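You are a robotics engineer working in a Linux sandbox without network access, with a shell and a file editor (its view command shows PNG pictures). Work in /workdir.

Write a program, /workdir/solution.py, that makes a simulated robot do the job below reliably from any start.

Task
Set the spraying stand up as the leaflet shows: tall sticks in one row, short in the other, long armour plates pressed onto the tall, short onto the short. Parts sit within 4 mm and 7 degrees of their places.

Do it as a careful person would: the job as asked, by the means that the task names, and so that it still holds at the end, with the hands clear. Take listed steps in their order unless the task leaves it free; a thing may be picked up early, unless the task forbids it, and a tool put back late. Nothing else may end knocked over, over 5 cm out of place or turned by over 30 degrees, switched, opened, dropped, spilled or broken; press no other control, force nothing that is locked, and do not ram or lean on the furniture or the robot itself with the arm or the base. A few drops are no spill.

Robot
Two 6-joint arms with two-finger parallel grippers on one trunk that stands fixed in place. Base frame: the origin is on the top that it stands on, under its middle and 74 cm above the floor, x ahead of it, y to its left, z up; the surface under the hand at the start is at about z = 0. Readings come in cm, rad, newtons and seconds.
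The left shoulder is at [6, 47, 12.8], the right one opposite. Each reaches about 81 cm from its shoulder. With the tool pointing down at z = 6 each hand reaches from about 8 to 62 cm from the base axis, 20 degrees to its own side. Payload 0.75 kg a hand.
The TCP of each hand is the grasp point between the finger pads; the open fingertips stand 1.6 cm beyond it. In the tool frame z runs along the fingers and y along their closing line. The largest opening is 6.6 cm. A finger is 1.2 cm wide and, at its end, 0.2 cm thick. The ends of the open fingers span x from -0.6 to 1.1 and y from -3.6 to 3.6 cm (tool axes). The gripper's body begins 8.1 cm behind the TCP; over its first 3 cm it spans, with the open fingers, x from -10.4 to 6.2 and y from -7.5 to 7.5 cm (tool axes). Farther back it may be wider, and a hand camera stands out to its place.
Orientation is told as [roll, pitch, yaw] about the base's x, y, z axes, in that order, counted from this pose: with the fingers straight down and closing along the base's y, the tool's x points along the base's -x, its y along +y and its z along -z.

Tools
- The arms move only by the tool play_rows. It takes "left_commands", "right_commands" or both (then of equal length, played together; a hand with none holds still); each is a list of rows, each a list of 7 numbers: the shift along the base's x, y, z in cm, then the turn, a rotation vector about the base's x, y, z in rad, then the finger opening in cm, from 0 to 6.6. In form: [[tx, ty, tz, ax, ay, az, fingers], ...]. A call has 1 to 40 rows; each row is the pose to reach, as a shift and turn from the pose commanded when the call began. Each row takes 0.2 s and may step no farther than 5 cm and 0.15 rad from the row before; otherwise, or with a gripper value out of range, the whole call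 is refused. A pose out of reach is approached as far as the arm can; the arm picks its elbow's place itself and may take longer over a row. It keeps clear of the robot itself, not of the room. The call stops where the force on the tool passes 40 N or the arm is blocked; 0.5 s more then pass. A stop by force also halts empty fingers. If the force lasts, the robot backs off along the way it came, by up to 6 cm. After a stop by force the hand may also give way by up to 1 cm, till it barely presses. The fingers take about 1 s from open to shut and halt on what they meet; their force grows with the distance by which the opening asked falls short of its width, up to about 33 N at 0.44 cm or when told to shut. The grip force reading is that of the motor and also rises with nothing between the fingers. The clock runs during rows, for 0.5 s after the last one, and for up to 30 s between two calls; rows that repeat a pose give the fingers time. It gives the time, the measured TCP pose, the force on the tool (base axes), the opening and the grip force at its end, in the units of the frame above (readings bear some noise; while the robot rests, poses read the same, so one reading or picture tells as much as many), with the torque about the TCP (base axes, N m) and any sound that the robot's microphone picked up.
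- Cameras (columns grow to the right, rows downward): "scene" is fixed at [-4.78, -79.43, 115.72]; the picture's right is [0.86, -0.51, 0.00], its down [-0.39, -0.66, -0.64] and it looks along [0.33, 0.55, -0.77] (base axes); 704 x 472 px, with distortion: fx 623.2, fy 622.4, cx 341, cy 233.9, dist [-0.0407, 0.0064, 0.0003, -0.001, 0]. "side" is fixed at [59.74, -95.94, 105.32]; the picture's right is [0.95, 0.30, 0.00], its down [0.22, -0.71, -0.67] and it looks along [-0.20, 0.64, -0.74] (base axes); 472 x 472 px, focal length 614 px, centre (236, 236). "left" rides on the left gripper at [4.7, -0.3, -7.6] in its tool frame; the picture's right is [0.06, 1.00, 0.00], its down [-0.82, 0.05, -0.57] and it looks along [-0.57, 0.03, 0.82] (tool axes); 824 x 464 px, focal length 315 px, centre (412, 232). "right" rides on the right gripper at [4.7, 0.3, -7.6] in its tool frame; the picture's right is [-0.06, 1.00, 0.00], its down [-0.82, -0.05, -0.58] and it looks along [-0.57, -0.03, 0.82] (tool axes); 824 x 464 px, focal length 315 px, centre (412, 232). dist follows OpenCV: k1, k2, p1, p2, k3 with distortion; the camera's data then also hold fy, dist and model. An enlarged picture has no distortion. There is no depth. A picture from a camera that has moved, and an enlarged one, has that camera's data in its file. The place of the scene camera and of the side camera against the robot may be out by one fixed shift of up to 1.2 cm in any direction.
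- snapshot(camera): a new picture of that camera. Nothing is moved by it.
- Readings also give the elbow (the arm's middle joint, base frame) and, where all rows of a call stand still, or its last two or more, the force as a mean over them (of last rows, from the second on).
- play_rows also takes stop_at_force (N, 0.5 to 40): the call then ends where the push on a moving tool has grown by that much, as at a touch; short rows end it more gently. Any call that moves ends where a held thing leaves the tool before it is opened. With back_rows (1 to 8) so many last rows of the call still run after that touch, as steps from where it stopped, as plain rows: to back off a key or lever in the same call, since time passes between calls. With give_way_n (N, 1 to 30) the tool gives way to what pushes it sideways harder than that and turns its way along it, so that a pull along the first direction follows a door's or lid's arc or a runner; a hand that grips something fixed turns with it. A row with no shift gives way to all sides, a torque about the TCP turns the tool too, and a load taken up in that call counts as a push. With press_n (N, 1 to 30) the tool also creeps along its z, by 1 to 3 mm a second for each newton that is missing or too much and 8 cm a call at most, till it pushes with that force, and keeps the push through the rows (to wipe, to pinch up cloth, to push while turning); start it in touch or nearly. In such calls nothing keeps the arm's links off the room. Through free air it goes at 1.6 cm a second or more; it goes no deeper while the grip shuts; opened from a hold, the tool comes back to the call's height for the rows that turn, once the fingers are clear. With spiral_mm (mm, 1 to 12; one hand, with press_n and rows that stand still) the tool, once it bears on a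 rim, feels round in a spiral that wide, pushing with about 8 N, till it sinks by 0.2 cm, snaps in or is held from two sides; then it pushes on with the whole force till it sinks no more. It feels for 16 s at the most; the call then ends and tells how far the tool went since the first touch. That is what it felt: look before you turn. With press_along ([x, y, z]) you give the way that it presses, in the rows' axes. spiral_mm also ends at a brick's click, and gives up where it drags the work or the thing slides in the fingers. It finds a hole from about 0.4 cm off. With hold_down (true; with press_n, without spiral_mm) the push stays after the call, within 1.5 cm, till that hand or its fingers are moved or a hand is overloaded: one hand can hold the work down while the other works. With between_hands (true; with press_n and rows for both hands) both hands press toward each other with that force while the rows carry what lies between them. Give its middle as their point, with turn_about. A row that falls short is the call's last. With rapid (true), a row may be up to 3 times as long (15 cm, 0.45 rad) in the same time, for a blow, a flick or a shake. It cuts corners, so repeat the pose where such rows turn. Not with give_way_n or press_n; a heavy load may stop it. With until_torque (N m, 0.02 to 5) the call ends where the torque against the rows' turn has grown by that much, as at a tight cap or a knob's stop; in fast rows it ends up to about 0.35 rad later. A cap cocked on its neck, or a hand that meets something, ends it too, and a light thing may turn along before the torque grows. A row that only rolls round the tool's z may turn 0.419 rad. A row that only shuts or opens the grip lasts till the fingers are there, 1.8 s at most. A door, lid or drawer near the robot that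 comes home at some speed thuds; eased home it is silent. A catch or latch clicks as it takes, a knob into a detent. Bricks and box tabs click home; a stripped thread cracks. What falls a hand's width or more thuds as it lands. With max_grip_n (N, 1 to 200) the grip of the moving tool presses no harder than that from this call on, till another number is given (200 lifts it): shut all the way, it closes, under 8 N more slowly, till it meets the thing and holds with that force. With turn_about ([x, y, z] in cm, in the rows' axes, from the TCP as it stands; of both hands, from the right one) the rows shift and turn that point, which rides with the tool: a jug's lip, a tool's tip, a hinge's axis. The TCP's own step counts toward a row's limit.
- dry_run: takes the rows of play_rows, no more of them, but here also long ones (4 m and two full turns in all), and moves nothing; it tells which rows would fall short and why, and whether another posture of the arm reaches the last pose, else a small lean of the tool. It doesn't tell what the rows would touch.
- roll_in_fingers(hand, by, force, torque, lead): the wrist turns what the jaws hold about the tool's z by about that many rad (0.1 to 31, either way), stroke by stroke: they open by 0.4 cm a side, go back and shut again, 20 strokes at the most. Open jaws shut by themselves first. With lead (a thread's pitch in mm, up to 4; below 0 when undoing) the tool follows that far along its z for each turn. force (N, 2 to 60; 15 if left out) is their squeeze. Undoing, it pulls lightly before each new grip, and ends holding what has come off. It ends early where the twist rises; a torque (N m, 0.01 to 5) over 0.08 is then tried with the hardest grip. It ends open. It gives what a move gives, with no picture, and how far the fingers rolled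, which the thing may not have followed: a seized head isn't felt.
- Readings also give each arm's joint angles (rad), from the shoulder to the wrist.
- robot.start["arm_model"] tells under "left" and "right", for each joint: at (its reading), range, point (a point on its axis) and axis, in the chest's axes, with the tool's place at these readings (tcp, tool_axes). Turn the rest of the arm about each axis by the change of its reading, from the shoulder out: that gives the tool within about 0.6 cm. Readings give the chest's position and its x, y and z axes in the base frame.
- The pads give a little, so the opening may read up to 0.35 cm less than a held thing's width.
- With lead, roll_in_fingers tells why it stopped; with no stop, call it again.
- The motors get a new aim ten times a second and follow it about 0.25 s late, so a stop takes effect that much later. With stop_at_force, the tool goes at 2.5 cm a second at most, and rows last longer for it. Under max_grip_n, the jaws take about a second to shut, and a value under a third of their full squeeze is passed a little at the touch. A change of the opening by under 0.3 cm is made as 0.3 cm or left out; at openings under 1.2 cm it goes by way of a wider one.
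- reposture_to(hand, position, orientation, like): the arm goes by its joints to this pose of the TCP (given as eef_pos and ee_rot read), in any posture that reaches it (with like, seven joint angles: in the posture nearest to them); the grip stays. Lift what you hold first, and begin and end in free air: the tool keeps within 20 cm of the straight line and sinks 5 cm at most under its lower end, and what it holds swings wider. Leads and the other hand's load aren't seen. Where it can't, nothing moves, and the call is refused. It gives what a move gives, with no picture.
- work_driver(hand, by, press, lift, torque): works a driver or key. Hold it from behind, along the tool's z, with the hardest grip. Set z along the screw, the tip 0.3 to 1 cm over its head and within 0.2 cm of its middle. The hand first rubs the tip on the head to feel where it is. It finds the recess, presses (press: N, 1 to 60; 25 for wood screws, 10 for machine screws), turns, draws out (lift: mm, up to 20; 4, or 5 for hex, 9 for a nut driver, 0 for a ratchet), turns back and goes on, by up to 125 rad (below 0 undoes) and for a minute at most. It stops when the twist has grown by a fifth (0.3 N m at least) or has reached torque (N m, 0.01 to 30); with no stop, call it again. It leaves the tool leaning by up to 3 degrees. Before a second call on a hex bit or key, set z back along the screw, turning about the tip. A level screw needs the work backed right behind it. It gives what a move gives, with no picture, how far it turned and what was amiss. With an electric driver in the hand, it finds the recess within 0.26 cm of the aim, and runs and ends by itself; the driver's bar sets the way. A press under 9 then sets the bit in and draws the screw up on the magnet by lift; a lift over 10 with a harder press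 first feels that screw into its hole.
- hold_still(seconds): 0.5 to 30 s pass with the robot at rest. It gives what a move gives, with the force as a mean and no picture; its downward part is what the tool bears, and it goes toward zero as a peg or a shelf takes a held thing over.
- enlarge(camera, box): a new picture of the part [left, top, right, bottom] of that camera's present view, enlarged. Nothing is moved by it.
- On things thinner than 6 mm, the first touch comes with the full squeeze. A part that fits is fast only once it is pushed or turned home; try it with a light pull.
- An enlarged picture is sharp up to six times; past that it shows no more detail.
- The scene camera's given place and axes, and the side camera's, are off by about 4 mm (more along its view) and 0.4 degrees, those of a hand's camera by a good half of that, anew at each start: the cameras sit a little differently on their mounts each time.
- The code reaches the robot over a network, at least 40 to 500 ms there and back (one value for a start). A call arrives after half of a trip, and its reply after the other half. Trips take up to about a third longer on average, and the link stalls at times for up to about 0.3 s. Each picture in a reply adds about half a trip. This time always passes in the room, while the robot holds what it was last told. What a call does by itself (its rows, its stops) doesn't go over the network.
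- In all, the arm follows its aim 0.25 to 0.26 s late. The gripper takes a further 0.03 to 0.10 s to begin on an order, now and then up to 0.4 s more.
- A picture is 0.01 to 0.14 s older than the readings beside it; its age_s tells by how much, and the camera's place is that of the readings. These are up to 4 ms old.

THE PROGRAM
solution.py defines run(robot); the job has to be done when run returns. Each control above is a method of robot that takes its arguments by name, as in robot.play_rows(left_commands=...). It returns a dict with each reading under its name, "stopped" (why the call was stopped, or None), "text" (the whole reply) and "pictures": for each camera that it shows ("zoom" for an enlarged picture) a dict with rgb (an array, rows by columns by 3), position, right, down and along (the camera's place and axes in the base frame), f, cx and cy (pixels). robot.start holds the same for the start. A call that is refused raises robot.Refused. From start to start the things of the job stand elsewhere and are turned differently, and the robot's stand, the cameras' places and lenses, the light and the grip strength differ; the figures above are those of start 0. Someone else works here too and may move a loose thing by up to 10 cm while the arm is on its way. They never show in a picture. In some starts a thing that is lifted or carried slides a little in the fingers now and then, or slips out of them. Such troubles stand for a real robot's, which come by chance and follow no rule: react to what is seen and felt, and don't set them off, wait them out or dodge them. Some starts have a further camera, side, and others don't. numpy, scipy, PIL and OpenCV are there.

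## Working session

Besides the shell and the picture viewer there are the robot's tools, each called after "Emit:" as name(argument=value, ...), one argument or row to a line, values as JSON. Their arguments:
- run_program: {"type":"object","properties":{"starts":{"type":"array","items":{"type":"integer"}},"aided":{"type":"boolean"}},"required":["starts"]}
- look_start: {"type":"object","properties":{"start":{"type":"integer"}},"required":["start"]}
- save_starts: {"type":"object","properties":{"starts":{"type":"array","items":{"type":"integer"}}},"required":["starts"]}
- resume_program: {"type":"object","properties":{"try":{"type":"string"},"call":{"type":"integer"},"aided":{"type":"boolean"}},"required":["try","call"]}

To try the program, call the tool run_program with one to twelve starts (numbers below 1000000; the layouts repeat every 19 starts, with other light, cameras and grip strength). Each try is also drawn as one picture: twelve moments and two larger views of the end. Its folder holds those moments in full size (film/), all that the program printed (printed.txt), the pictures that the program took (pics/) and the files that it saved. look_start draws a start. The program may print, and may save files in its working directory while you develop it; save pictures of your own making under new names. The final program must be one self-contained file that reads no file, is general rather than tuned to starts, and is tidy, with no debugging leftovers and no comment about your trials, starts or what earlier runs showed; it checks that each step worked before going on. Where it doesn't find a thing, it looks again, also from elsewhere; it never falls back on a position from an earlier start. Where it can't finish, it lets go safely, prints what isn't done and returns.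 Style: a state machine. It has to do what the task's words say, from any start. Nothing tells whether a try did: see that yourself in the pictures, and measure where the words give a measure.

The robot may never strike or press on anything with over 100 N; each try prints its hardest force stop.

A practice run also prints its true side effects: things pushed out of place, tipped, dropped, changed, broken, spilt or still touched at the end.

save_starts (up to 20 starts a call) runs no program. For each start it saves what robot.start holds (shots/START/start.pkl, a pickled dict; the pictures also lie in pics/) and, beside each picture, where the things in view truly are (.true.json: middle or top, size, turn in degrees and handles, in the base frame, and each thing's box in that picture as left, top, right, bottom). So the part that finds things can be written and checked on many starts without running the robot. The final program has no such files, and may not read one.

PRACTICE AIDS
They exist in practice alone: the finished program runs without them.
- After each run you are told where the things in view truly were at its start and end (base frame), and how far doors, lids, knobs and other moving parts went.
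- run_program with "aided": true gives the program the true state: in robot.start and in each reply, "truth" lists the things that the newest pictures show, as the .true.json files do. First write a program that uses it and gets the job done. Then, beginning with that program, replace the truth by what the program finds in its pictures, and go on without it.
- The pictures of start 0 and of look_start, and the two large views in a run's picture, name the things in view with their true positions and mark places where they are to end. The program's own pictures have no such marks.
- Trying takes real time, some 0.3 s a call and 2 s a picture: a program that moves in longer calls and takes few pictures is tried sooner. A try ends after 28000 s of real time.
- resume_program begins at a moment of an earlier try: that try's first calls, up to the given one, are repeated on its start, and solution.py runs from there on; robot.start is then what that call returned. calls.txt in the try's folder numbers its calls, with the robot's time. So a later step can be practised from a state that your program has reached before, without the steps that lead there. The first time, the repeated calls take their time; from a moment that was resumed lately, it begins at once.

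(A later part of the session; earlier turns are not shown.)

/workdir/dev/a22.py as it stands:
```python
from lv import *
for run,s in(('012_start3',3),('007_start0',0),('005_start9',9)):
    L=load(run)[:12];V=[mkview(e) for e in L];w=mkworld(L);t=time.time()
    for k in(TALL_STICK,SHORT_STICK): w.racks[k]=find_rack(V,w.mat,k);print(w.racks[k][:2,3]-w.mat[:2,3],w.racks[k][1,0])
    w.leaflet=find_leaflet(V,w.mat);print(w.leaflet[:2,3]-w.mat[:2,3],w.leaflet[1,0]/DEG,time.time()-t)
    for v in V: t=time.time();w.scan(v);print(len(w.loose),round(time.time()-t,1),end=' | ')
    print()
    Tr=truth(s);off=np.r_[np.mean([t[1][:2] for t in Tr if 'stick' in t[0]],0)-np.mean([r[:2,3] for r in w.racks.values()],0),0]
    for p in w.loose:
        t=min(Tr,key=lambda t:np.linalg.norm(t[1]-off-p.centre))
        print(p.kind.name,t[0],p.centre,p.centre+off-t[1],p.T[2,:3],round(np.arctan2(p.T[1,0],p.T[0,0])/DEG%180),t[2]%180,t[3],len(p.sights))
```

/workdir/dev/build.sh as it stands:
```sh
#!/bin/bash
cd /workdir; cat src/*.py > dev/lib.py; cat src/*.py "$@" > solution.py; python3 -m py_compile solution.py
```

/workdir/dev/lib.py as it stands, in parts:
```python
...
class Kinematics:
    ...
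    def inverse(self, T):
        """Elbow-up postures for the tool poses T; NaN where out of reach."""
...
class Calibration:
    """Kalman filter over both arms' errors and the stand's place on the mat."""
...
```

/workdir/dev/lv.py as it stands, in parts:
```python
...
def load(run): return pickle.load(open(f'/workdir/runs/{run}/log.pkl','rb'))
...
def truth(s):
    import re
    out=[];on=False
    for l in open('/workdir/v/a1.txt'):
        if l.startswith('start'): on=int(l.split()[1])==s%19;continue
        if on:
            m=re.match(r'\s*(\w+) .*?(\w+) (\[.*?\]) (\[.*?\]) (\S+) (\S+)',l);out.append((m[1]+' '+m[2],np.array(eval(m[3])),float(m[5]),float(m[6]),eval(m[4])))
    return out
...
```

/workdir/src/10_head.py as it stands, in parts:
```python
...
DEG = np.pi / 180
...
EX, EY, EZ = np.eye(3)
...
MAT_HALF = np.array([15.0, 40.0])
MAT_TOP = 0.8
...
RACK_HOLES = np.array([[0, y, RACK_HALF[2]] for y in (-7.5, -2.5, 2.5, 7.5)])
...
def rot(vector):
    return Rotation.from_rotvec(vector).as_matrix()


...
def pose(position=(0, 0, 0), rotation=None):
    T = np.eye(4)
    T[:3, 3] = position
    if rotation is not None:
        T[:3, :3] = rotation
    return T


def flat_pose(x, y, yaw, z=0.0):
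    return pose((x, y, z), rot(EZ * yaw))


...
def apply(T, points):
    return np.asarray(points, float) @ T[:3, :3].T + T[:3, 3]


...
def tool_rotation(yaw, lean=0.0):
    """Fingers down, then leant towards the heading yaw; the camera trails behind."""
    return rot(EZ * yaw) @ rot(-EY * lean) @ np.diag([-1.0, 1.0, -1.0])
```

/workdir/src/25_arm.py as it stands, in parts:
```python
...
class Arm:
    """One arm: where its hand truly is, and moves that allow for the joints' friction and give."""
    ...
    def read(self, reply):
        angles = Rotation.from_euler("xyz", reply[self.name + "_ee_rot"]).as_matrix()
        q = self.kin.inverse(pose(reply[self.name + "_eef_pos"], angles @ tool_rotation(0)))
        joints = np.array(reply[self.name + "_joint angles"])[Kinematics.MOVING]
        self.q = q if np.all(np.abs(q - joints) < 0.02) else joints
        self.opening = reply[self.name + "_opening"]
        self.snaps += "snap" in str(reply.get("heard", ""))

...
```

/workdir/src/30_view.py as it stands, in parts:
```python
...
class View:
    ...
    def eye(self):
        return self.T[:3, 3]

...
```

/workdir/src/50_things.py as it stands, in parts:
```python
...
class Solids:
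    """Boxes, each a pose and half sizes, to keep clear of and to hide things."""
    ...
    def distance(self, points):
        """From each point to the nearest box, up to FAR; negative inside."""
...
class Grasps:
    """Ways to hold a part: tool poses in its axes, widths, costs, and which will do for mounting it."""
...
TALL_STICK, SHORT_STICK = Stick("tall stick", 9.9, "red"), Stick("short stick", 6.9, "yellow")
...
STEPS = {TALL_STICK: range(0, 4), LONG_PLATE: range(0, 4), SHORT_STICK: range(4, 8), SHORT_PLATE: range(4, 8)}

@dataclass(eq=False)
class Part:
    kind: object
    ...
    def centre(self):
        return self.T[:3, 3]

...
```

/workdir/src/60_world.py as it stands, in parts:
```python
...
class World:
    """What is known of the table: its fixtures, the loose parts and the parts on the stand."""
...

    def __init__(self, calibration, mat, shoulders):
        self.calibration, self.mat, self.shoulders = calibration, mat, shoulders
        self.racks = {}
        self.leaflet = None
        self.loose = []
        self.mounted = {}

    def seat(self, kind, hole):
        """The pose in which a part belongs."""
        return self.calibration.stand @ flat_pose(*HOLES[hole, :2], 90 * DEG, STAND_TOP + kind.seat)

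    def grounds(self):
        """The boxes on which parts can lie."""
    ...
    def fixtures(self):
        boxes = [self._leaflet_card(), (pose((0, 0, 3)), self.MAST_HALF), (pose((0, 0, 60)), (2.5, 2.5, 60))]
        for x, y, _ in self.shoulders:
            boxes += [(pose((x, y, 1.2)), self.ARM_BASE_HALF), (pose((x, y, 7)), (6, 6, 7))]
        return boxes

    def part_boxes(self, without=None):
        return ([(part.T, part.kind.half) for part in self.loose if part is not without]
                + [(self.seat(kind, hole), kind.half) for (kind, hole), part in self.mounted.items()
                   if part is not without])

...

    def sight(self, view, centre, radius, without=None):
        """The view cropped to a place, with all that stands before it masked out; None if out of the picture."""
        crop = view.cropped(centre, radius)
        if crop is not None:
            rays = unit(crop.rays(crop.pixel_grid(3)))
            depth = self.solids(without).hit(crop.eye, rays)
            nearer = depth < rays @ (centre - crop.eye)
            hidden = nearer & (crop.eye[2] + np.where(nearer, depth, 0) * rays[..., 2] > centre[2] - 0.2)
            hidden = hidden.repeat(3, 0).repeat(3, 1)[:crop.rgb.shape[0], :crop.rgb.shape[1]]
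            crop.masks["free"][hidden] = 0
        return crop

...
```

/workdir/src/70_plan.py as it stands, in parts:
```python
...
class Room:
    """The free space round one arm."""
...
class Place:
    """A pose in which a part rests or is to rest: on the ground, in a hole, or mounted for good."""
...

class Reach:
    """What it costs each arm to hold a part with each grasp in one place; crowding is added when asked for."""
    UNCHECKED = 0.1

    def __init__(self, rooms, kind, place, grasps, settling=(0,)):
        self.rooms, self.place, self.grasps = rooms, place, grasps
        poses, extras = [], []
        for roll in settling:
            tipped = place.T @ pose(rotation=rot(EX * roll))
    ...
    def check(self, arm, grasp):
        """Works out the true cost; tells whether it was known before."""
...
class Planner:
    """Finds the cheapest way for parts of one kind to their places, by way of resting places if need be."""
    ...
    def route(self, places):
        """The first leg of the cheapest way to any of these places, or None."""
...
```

```bash
cd /workdir; python3 - <<'E'
p='/workdir/src/70_plan.py';s=open(p).read()
a=s.index('@dataclass(eq=False)\nclass Place');b=s.index('class Reach')
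place=s[a:b];s=s[:a]+s[b:]
open(p,'w').write(s)
p='/workdir/src/50_things.py';s=open(p).read()
s=s.replace('@dataclass\nclass Fit:',place+'@dataclass\nclass Fit:')
open(p,'w').write(s)
p='/workdir/src/60_world.py';s=open(p).read()
s=s.replace('''    def __init__(self, calibration, mat, shoulders):
        self.calibration, self.mat, self.shoulders = calibration, mat, shoulders
''','''    def __init__(self, calibration, mat, arms):
        self.calibration, self.mat, self.arms = calibration, mat, arms
''')
s=s.replace('''        for x, y, _ in self.shoulders:
''','''        for x, y, _ in (arm.kin.shoulder for arm in self.arms):
''')
s=s.replace('''    def part_boxes(self''','''    def arm_boxes(self, without):
        return [box for arm in self.arms if arm is not without for box in arm.boxes()]

    def part_boxes(self''')
s=s.replace('''    def sight(self, view''','''    def is_free(self, kind, T, without=None):
        """Whether a part could take this pose without touching another."""
        boxes = self.part_boxes(without)
        return not boxes or (Solids(boxes).distance(apply(T, kind.balls[:, :3])) - kind.balls[:, 3]).min() > -0.35

    def open_places(self, kind):
        """The places on the stand that still wait for a part of this kind."""
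        return [Place(self.seat(kind, hole), mount=(kind, hole)) for hole in STEPS[kind]
                if (kind, hole) not in self.mounted]

    def resting_places(self, kind):
        """Where a part can be put down for the time being: in empty holes, and on the mat between the arms."""
        places = []
        if isinstance(kind, Stick):
            holes = [pose(hole + kind.seat * EZ) for rack in self.racks.values() for hole in apply(rack, RACK_HOLES)]
            holes += [place.T for place in self.open_places(kind)]
            places += [Place(T, in_hole=True) for T in holes if self.is_free(kind, T)]
        spots = apply(self.mat, [(x, y, MAT_TOP + 1) for x in (-11, -8, -5) for y in np.arange(-20, 21, 2.5)])
        things = Solids(self.grounds()[2:] + self.part_boxes())
        room = things.distance(spots) - kind.half.max()
        merit = np.where(room > 1.2, np.minimum(room, 3.5) - 0.25 * np.abs(spots[:, 1]), -np.inf)
        for _ in range(3):
            if np.isfinite(merit.max()):
                spot = spots[merit.argmax()]
                merit[np.linalg.norm(spots - spot, axis=1) < 4.5] = -np.inf
                places += [Place(pose((*spot[:2], MAT_TOP + np.abs(rest[2]) @ kind.half), rot(EZ * yaw * DEG) @ rest))
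                           for rest in kind.RESTS for yaw in range(0, 180 if rest[2, 2] > 0.9 else 360, 30)]
        return places

    def sight(self, view''')
open(p,'w').write(s)
E
dev/build.sh; cat > dev/b3.py <<'E'
from lv import *
class Fake:
    def __init__(s,n): s.start=pickle.load(open(f'/workdir/shots/{n}/start.pkl','rb'))
def true_world(n):
    T=truth(n);tall=np.mean([t[1] for t in T if t[0]=='tall stick'],0);short=np.mean([t[1] for t in T if t[0]=='short stick'],0)
    m=(tall+short)[:2]/2-[8.65,0];r=Fake(n);cal=Calibration(('left','right'),np.r_[m+[6,0],0]);arms=[Arm(r,h,cal) for h in('left','right')]
    w=World(cal,flat_pose(*m,0),arms);w.racks={TALL_STICK:pose([*tall[:2],1.75]),SHORT_STICK:pose([*short[:2],1.75])}
    w.leaflet=w.mat@pose((17.5,0,0))
    K={k.name:k for k in STEPS}
    for name,c,yaw,tilt,ft in T:
        k=K[name];R=rot(EZ*yaw*DEG);c=c.copy()
        if tilt==90: R=R@rot(EX*90*DEG)
        elif tilt:
            d=c[:2]-m;e=np.abs(d)-MAT_HALF;i=e.argmax();out=np.eye(3)[i]*np.sign(d[i]);R=rot(np.cross(EZ,out)*tilt*DEG)@R
        elif 'plate' in name: c[2]=ft[0]+.65
        w.loose.append(Part(k,pose(c,R)))
    return w
def park(a): a.q=a.kin.inverse(pose(a.kin.shoulder+(26,0,12),tool_rotation(0,10*DEG)))
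def yl(T):
    z=T[:3,2];x=T[:3,0];y=T[:3,1];h=np.arctan2(-y[0],y[1]);d=np.array([np.cos(h),np.sin(h),0]);return f'{h/DEG:.0f}/{np.arctan2(z@d,-z[2])/DEG:.0f}'
if __name__=='__main__':
  for n in map(int,sys.argv[1:]):
    w=true_world(n);print('==',n,w.mat[:2,3]);t0=time.time()
    for a in w.arms: park(a)
    for kind in STEPS:
        target=None;out=[]
        while w.open_places(kind):
            P=Planner(w,kind,[p for p in w.loose if p.kind is kind])
            legs=[(P.route([pl]),pl) for pl in w.open_places(kind) if target in(None,pl.mount)]
            ok=[l for l in legs if l[0]]
            if not ok: out.append('STUCK '+str([p.centre for p in w.loose if p.kind is kind]));break
            leg,pl=max(ok,key=lambda l:l[0].cost);target=pl.mount
            R=Reach([Room(w,leg.arm,leg.part)],kind,leg.place,Grasps([(leg.grasp,leg.width,0,True)]),kind.SETTLING if not(leg.place.mount or leg.place.in_hole) else(0,));R.check(0,0)
            out.append(f"{leg.arm.name[0]}({leg.part.centre[0]:.0f},{leg.part.centre[1]:.0f}){yl(leg.part.T@leg.grasp)}{'L' if leg.width>2 else ''}>{leg.place.mount[1] if leg.place.mount else np.round(leg.place.T[:2,3]).astype(int)}:{yl(R.choices[0,0][0]@leg.grasp) if R.choices[0,0] else None} c{leg.cost:.1f}")
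            if leg.place.mount: w.loose.remove(leg.part);w.mounted[leg.place.mount]=leg.part;target=None
            else: leg.part.T=leg.place.T
        print(' ',' | '.join(out))
    print('  t',round(time.time()-t0))
E
python3 dev/b3.py 0 3 9
```

```text
== 0 [ 35.35 -10.  ]
  r(44,9)60/39>0:-0/39 c3.3 | l(44,14)45/46>1:-60/46 c4.3 | l(44,19)15/32>2:-60/32 c2.9 | l(44,24)-30/24>3:-45/24 c2.2
  r(16,-7)39/22>3:90/22 c3.2 | r(35,5)166/-30>2:-90/-30 c4.4 | l(26,23)-61/0>[27  0]:-90/0 c4.7 | r(27,0)90/0>0:90/0 c2.7 | l(48,32)-22/-5>[24  5]:-90/-15 c6.0 | r(24,5)90/0>1:90/0 c2.6
  r(44,-44)45/15>7:15/15 c2.4 | r(44,-39)45/15>6:15/15 c2.3 | r(44,-34)45/15>5:15/15 c2.3 | r(44,-29)30/15>4:15/15 c2.2
  r(23,-7)99/7>7:90/7 c3.0 | r(46,-48)-47/0>4:90/0 c2.7 | r(28,-33)81/0>5:90/0 c2.7 | r(39,-24)83/0>6:90/0 c2.7
  t 5
== 3 [35.35  0.  ]
  l(44,19)30/32>0:-60/32 c3.1 | l(44,34)-15/24>1:-60/24 c2.2 | l(44,29)-45/15>2:-45/15 c2.2 | l(44,24)-30/15>3:-45/15 c2.1
  r(27,1)35/23>1:90/23 c3.1 | l(23,22)-42/0>[24  0]:-90/0 c5.0 | r(24,0)90/7>0:90/7 c2.9 | l(48,16)-109/23>2:-90/22 c3.2 | l(32,38)63/7>3:-90/7 c3.0
  r(44,-24)-0/32>7:45/32 c2.8 | r(44,-19)60/24>6:30/24 c2.4 | r(44,-34)45/15>5:15/15 c2.3 | r(44,-29)30/15>4:15/15 c2.3
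  r(24,-25)-17/7>5:90/7 c3.1 | r(26,9)76/15>4:90/15 c3.2 | r(52,-30)1/-14L>[30  0]:60/15 c5.8 | l(30,0)-30/0>7:-90/0 c2.6 | r(44,-15)37/22>6:90/22 c5.2
  t 6
== 9 [30.35  0.  ]
  l(39,19)15/32>0:-60/32 c2.7 | l(39,34)-15/24>2:-60/24 c2.2 | l(39,29)-30/24>1:-90/24 c2.3 | l(39,24)-30/15>3:-45/15 c2.2
  l(30,32)-81/7>2:-90/7 c3.0 | r(23,5)25/8>1:90/8 c3.0 | r(24,-8)-18/0>0:90/0 c2.7 | l(35,19)-111/0>3:-90/0 c2.7
  r(39,-19)90/24>7:30/24 c2.5 | r(39,-34)45/15>6:15/15 c2.3 | r(39,-29)45/15>5:15/15 c2.3 | r(39,-24)30/15>4:15/15 c2.3
  r(44,-42)7/22>7:90/22 c3.7 | r(22,-21)134/8>6:90/8 c3.3 | r(14,-31)-2/-37L>[25  0]:-30/38 c7.3 | r(25,0)60/0>4:90/0 c2.6 | STUCK [array([47. , -1.7,  0.9])]
  t 4
```

```bash
cd /workdir; python3 dev/b3.py 1 2 4 5 6 7 8 10 11 12 13 14 15 16 17 18 | grep -v '^  t' | awk '{ if ($1=="==") {print; n=0} else {n++; if (n==2||n==4||/STUCK/) print} }'; python3 dev/a22.py 2>&1 | tail -3
```

```text
== 1 [35.35 -5.  ]
  r(19,-15)160/11>2:90/22 c3.3 | r(30,9)-179/-30>1:-90/-30 c4.4 | l(39,11)-24/0>[24  0]:-90/0 c4.7 | r(24,0)90/0>0:90/0 c2.6 | l(37,23)40/23>3:-90/23 c3.3
  r(31,-43)30/23>7:90/23 c3.7 | r(23,-36)29/7>6:90/7 c3.0 | r(23,-23)105/0>4:90/0 c2.7 | r(41,-22)89/0>5:90/0 c3.9
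== 2 [35.35 -5.  ]
  l(32,6)-90/22>3:-90/22 c3.2 | r(21,9)76/22>2:90/22 c3.0 | l(25,27)-85/0>[24  0]:-90/0 c5.0 | r(24,0)90/7>1:90/7 c2.9 | l(42,37)14/-7>[24  5]:-90/-0 c6.0 | r(24,5)90/0>0:90/0 c2.6
  l(24,-8)-27/7>7:-90/7 c3.1 | r(17,-32)91/7>6:90/7 c3.1 | r(52,-45)-66/0>4:90/0 c2.7 | r(46,-19)140/8>5:90/8 c4.2
== 4 [35.35 -5.  ]
  r(24,12)112/22>0:90/22 c3.2 | l(25,31)-83/-45>1:90/-45 c5.0 | l(48,29)-104/-30>2:90/-30 c3.6 | l(49,10)17/15>3:-90/15 c3.4
  l(32,0)-25/8>7:-90/8 c3.0 | r(48,-40)-4/8>6:90/8 c3.0 | r(21,-11)87/0>4:90/0 c2.6 | r(21,-30)-22/0>5:90/0 c2.7
== 5 [30.35  0.  ]
  r(25,0)121/7>1:90/7 c3.0 | l(22,37)17/-30>0:90/-30 c4.0 | l(47,38)20/-37L>[22  0]:-150/38 c7.9 | l(22,0)-60/15>2:-90/15 c2.9 | l(47,18)-17/45L>[22  0]:30/30 c17.4 | l(22,0)-150/37L>[19 -8]:60/-38 c7.9 | l(19,-8)-30/7>3:-90/7 c2.9
  l(18,6)-161/0>7:-90/0 c2.7 | r(27,-16)70/8>6:90/8 c3.2 | r(22,-30)34/0>4:90/0 c2.6 | r(44,-39)-6/0>5:90/0 c2.6
== 6 [30.35  0.  ]
  l(27,39)-12/15>2:-90/15 c2.9 | r(23,8)62/15>1:90/15 c2.9 | r(26,-9)150/0>0:90/0 c2.7 | l(17,16)-46/0>3:-90/0 c2.6
  l(26,-1)-111/0>7:-90/0 c2.7 | r(14,-24)74/7>6:90/7 c3.1 | r(23,-20)42/0>4:90/0 c2.6 | r(26,-34)84/0>5:90/0 c2.7
== 7 [35.35  0.  ]
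  r(28,-9)29/23>1:90/23 c3.2 | r(22,17)-57/-38>0:-90/-38 c4.8 | l(39,16)-69/22>2:-90/22 c3.1 | l(53,28)-26/30L>[24  8]:150/-45 c9.0 | l(24,8)-120/7>3:-90/7 c3.0
  l(32,-1)-16/7>6:-90/7 c3.1 | r(25,-1)58/7>5:90/7 c3.0 | r(30,-23)-44/0>[24 -5]:90/0 c4.8 | l(24,-5)-90/0>7:-90/0 c2.6 | r(43,-41)64/18>4:90/0 c3.1
== 8 [35.35 -5.  ]
  r(27,8)126/22>2:90/22 c3.2 | l(24,-2)-36/22>3:-90/22 c3.2 | l(48,16)10/0>[24  0]:-90/0 c5.1 | r(24,0)90/7>1:90/7 c2.9 | l(40,35)57/0>[24  0]:-90/0 c4.8 | r(24,0)90/0>0:90/0 c2.6
  l(31,1)-11/7>7:-90/7 c3.1 | r(25,-12)75/7>6:90/7 c3.0 | r(37,-32)60/0>4:90/0 c2.7 | r(29,-36)-48/0>5:90/0 c2.7
== 10 [35.35  0.  ]
  l(24,34)-57/-23>2:90/-23 c3.1 | r(26,-2)62/22>1:90/22 c3.0 | l(39,18)8/0>[24  5]:-90/0 c5.0 | r(24,5)90/7>0:90/7 c2.9 | l(52,38)-57/-1>3:-90/15 c3.7
  r(34,-35)25/0>[24  0]:90/0 c4.7 | l(24,0)-90/0>7:-90/0 c2.6 | r(24,-20)17/23>6:90/22 c3.7 | r(28,-34)45/7>5:90/7 c3.0 | r(36,-20)-9/0>4:90/0 c2.7
== 11 [35.35  0.  ]
  r(19,-1)174/10>1:90/22 c3.2 | l(52,38)-30/34>0:-90/45 c4.9 | l(39,17)-96/23>2:-90/23 c3.2 | l(23,24)7/7>3:-90/7 c2.9
  r(24,-31)3/0>[24  0]:90/0 c4.7 | l(24,0)-90/0>7:-90/0 c2.6 | r(44,-38)133/15>6:90/15 c4.8 | r(44,-14)81/8L>[24  5]:150/8 c6.4 | r(24,5)60/8>5:90/8 c3.0 | l(19,-7)-16/23L>[24  0]:-60/23 c11.1 | r(24,0)-60/-37L>[27 -5]:-30/38 c7.7 | r(27,-5)60/0>4:90/0 c2.6
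== 12 [30.35  0.  ]
  r(14,-3)43/-4>1:-90/-15 c3.1 | r(8,14)137/23>0:90/23 c3.4 | l(34,15)25/8>2:-90/8 c3.1 | l(47,41)-90/0>3:-90/0 c2.7
  l(20,-10)-49/15>7:-90/15 c3.2 | r(44,-19)24/7>6:90/7 c3.2 | r(19,-34)110/0>4:90/0 c2.7 | r(35,-30)29/0>5:90/0 c3.0
== 13 [30.35  0.  ]
  l(28,10)-90/15>2:-90/15 c3.0 | r(19,3)47/15>1:90/15 c3.0 | l(29,39)61/-30>0:90/-30 c4.1 | l(18,19)11/0>3:-90/0 c2.7
  l(24,-7)-124/7>7:-90/7 c3.2 | r(43,-15)164/7>6:90/7 c3.4 | r(16,-30)150/0>4:90/0 c2.7 | r(37,-39)112/0>5:90/0 c2.9
== 14 [35.35  0.  ]
  r(23,-9)20/22>1:90/22 c3.2 | l(37,39)-25/0>[24  8]:-90/0 c4.9 | r(24,8)90/7>0:90/7 c2.9 | l(28,30)-55/22>2:-90/22 c3.1 | l(50,12)-90/15>3:-90/15 c3.0
  l(21,-2)-12/7>6:-90/7 c3.1 | r(39,-39)74/0>[24  0]:90/0 c4.8 | l(24,0)-90/0>7:-90/0 c2.6 | r(15,-22)-13/7>5:90/7 c3.1 | r(44,-15)-161/-22>4:-90/-22 c5.1
== 15 [35.35 -5.  ]
  r(27,-16)81/23>2:90/23 c3.1 | r(15,11)29/15>0:90/15 c3.3 | l(49,23)70/-45>1:90/-45 c5.1 | l(50,15)-23/22>3:-90/22 c3.1
  l(14,-4)-17/7>7:-90/7 c3.1 | r(32,-19)68/7>6:90/7 c3.0 | r(17,-30)35/0>4:90/0 c2.6 | r(41,-30)69/0>5:90/0 c3.8
== 16 [35.35 -5.  ]
  r(27,-7)38/22>2:90/22 c3.1 | l(30,33)-19/23>3:-90/23 c3.1 | r(31,-2)13/7>1:90/7 c2.9 | r(18,-14)-3/0>0:90/0 c2.7
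  l(21,-1)-41/8>7:-90/7 c3.0 | r(50,-43)-17/7>6:90/7 c3.0 | r(33,-16)142/0>4:90/0 c2.8 | r(20,-34)129/-24>5:90/-7 c3.9
== 17 [ 35.35 -10.  ]
  r(25,-2)91/22>3:90/22 c3.1 | r(30,-12)22/7>2:90/7 c3.0 | r(35,11)46/30>0:90/30 c3.5 | l(40,21)-12/0>[24  0]:-90/0 c4.7 | r(24,0)90/0>1:90/0 c2.6
  r(35,-47)-11/7>7:90/7 c3.0 | r(24,-41)-8/0>4:90/0 c2.7 | r(20,-16)-171/-19>5:90/-0 c3.0 | r(48,-27)128/8>6:90/8 c3.9
== 18 [35.35  0.  ]
  r(15,-5)108/23>1:90/23 c3.1 | l(32,21)-11/-22>2:90/-22 c3.2 | r(13,6)149/7>0:90/7 c2.9 | l(40,26)-93/8>3:-90/8 c2.9
  l(26,-0)-121/7>6:-90/7 c3.1 | l(39,16)17/7>7:-90/7 c3.2 | r(33,-31)11/7>5:90/7 c3.0 | r(20,-28)149/-19>4:90/-0 c2.8
    for x, y, _ in (arm.kin.shoulder for arm in self.arms):
                    ^^^^^^^
AttributeError: 'tuple' object has no attribute 'kin'
```

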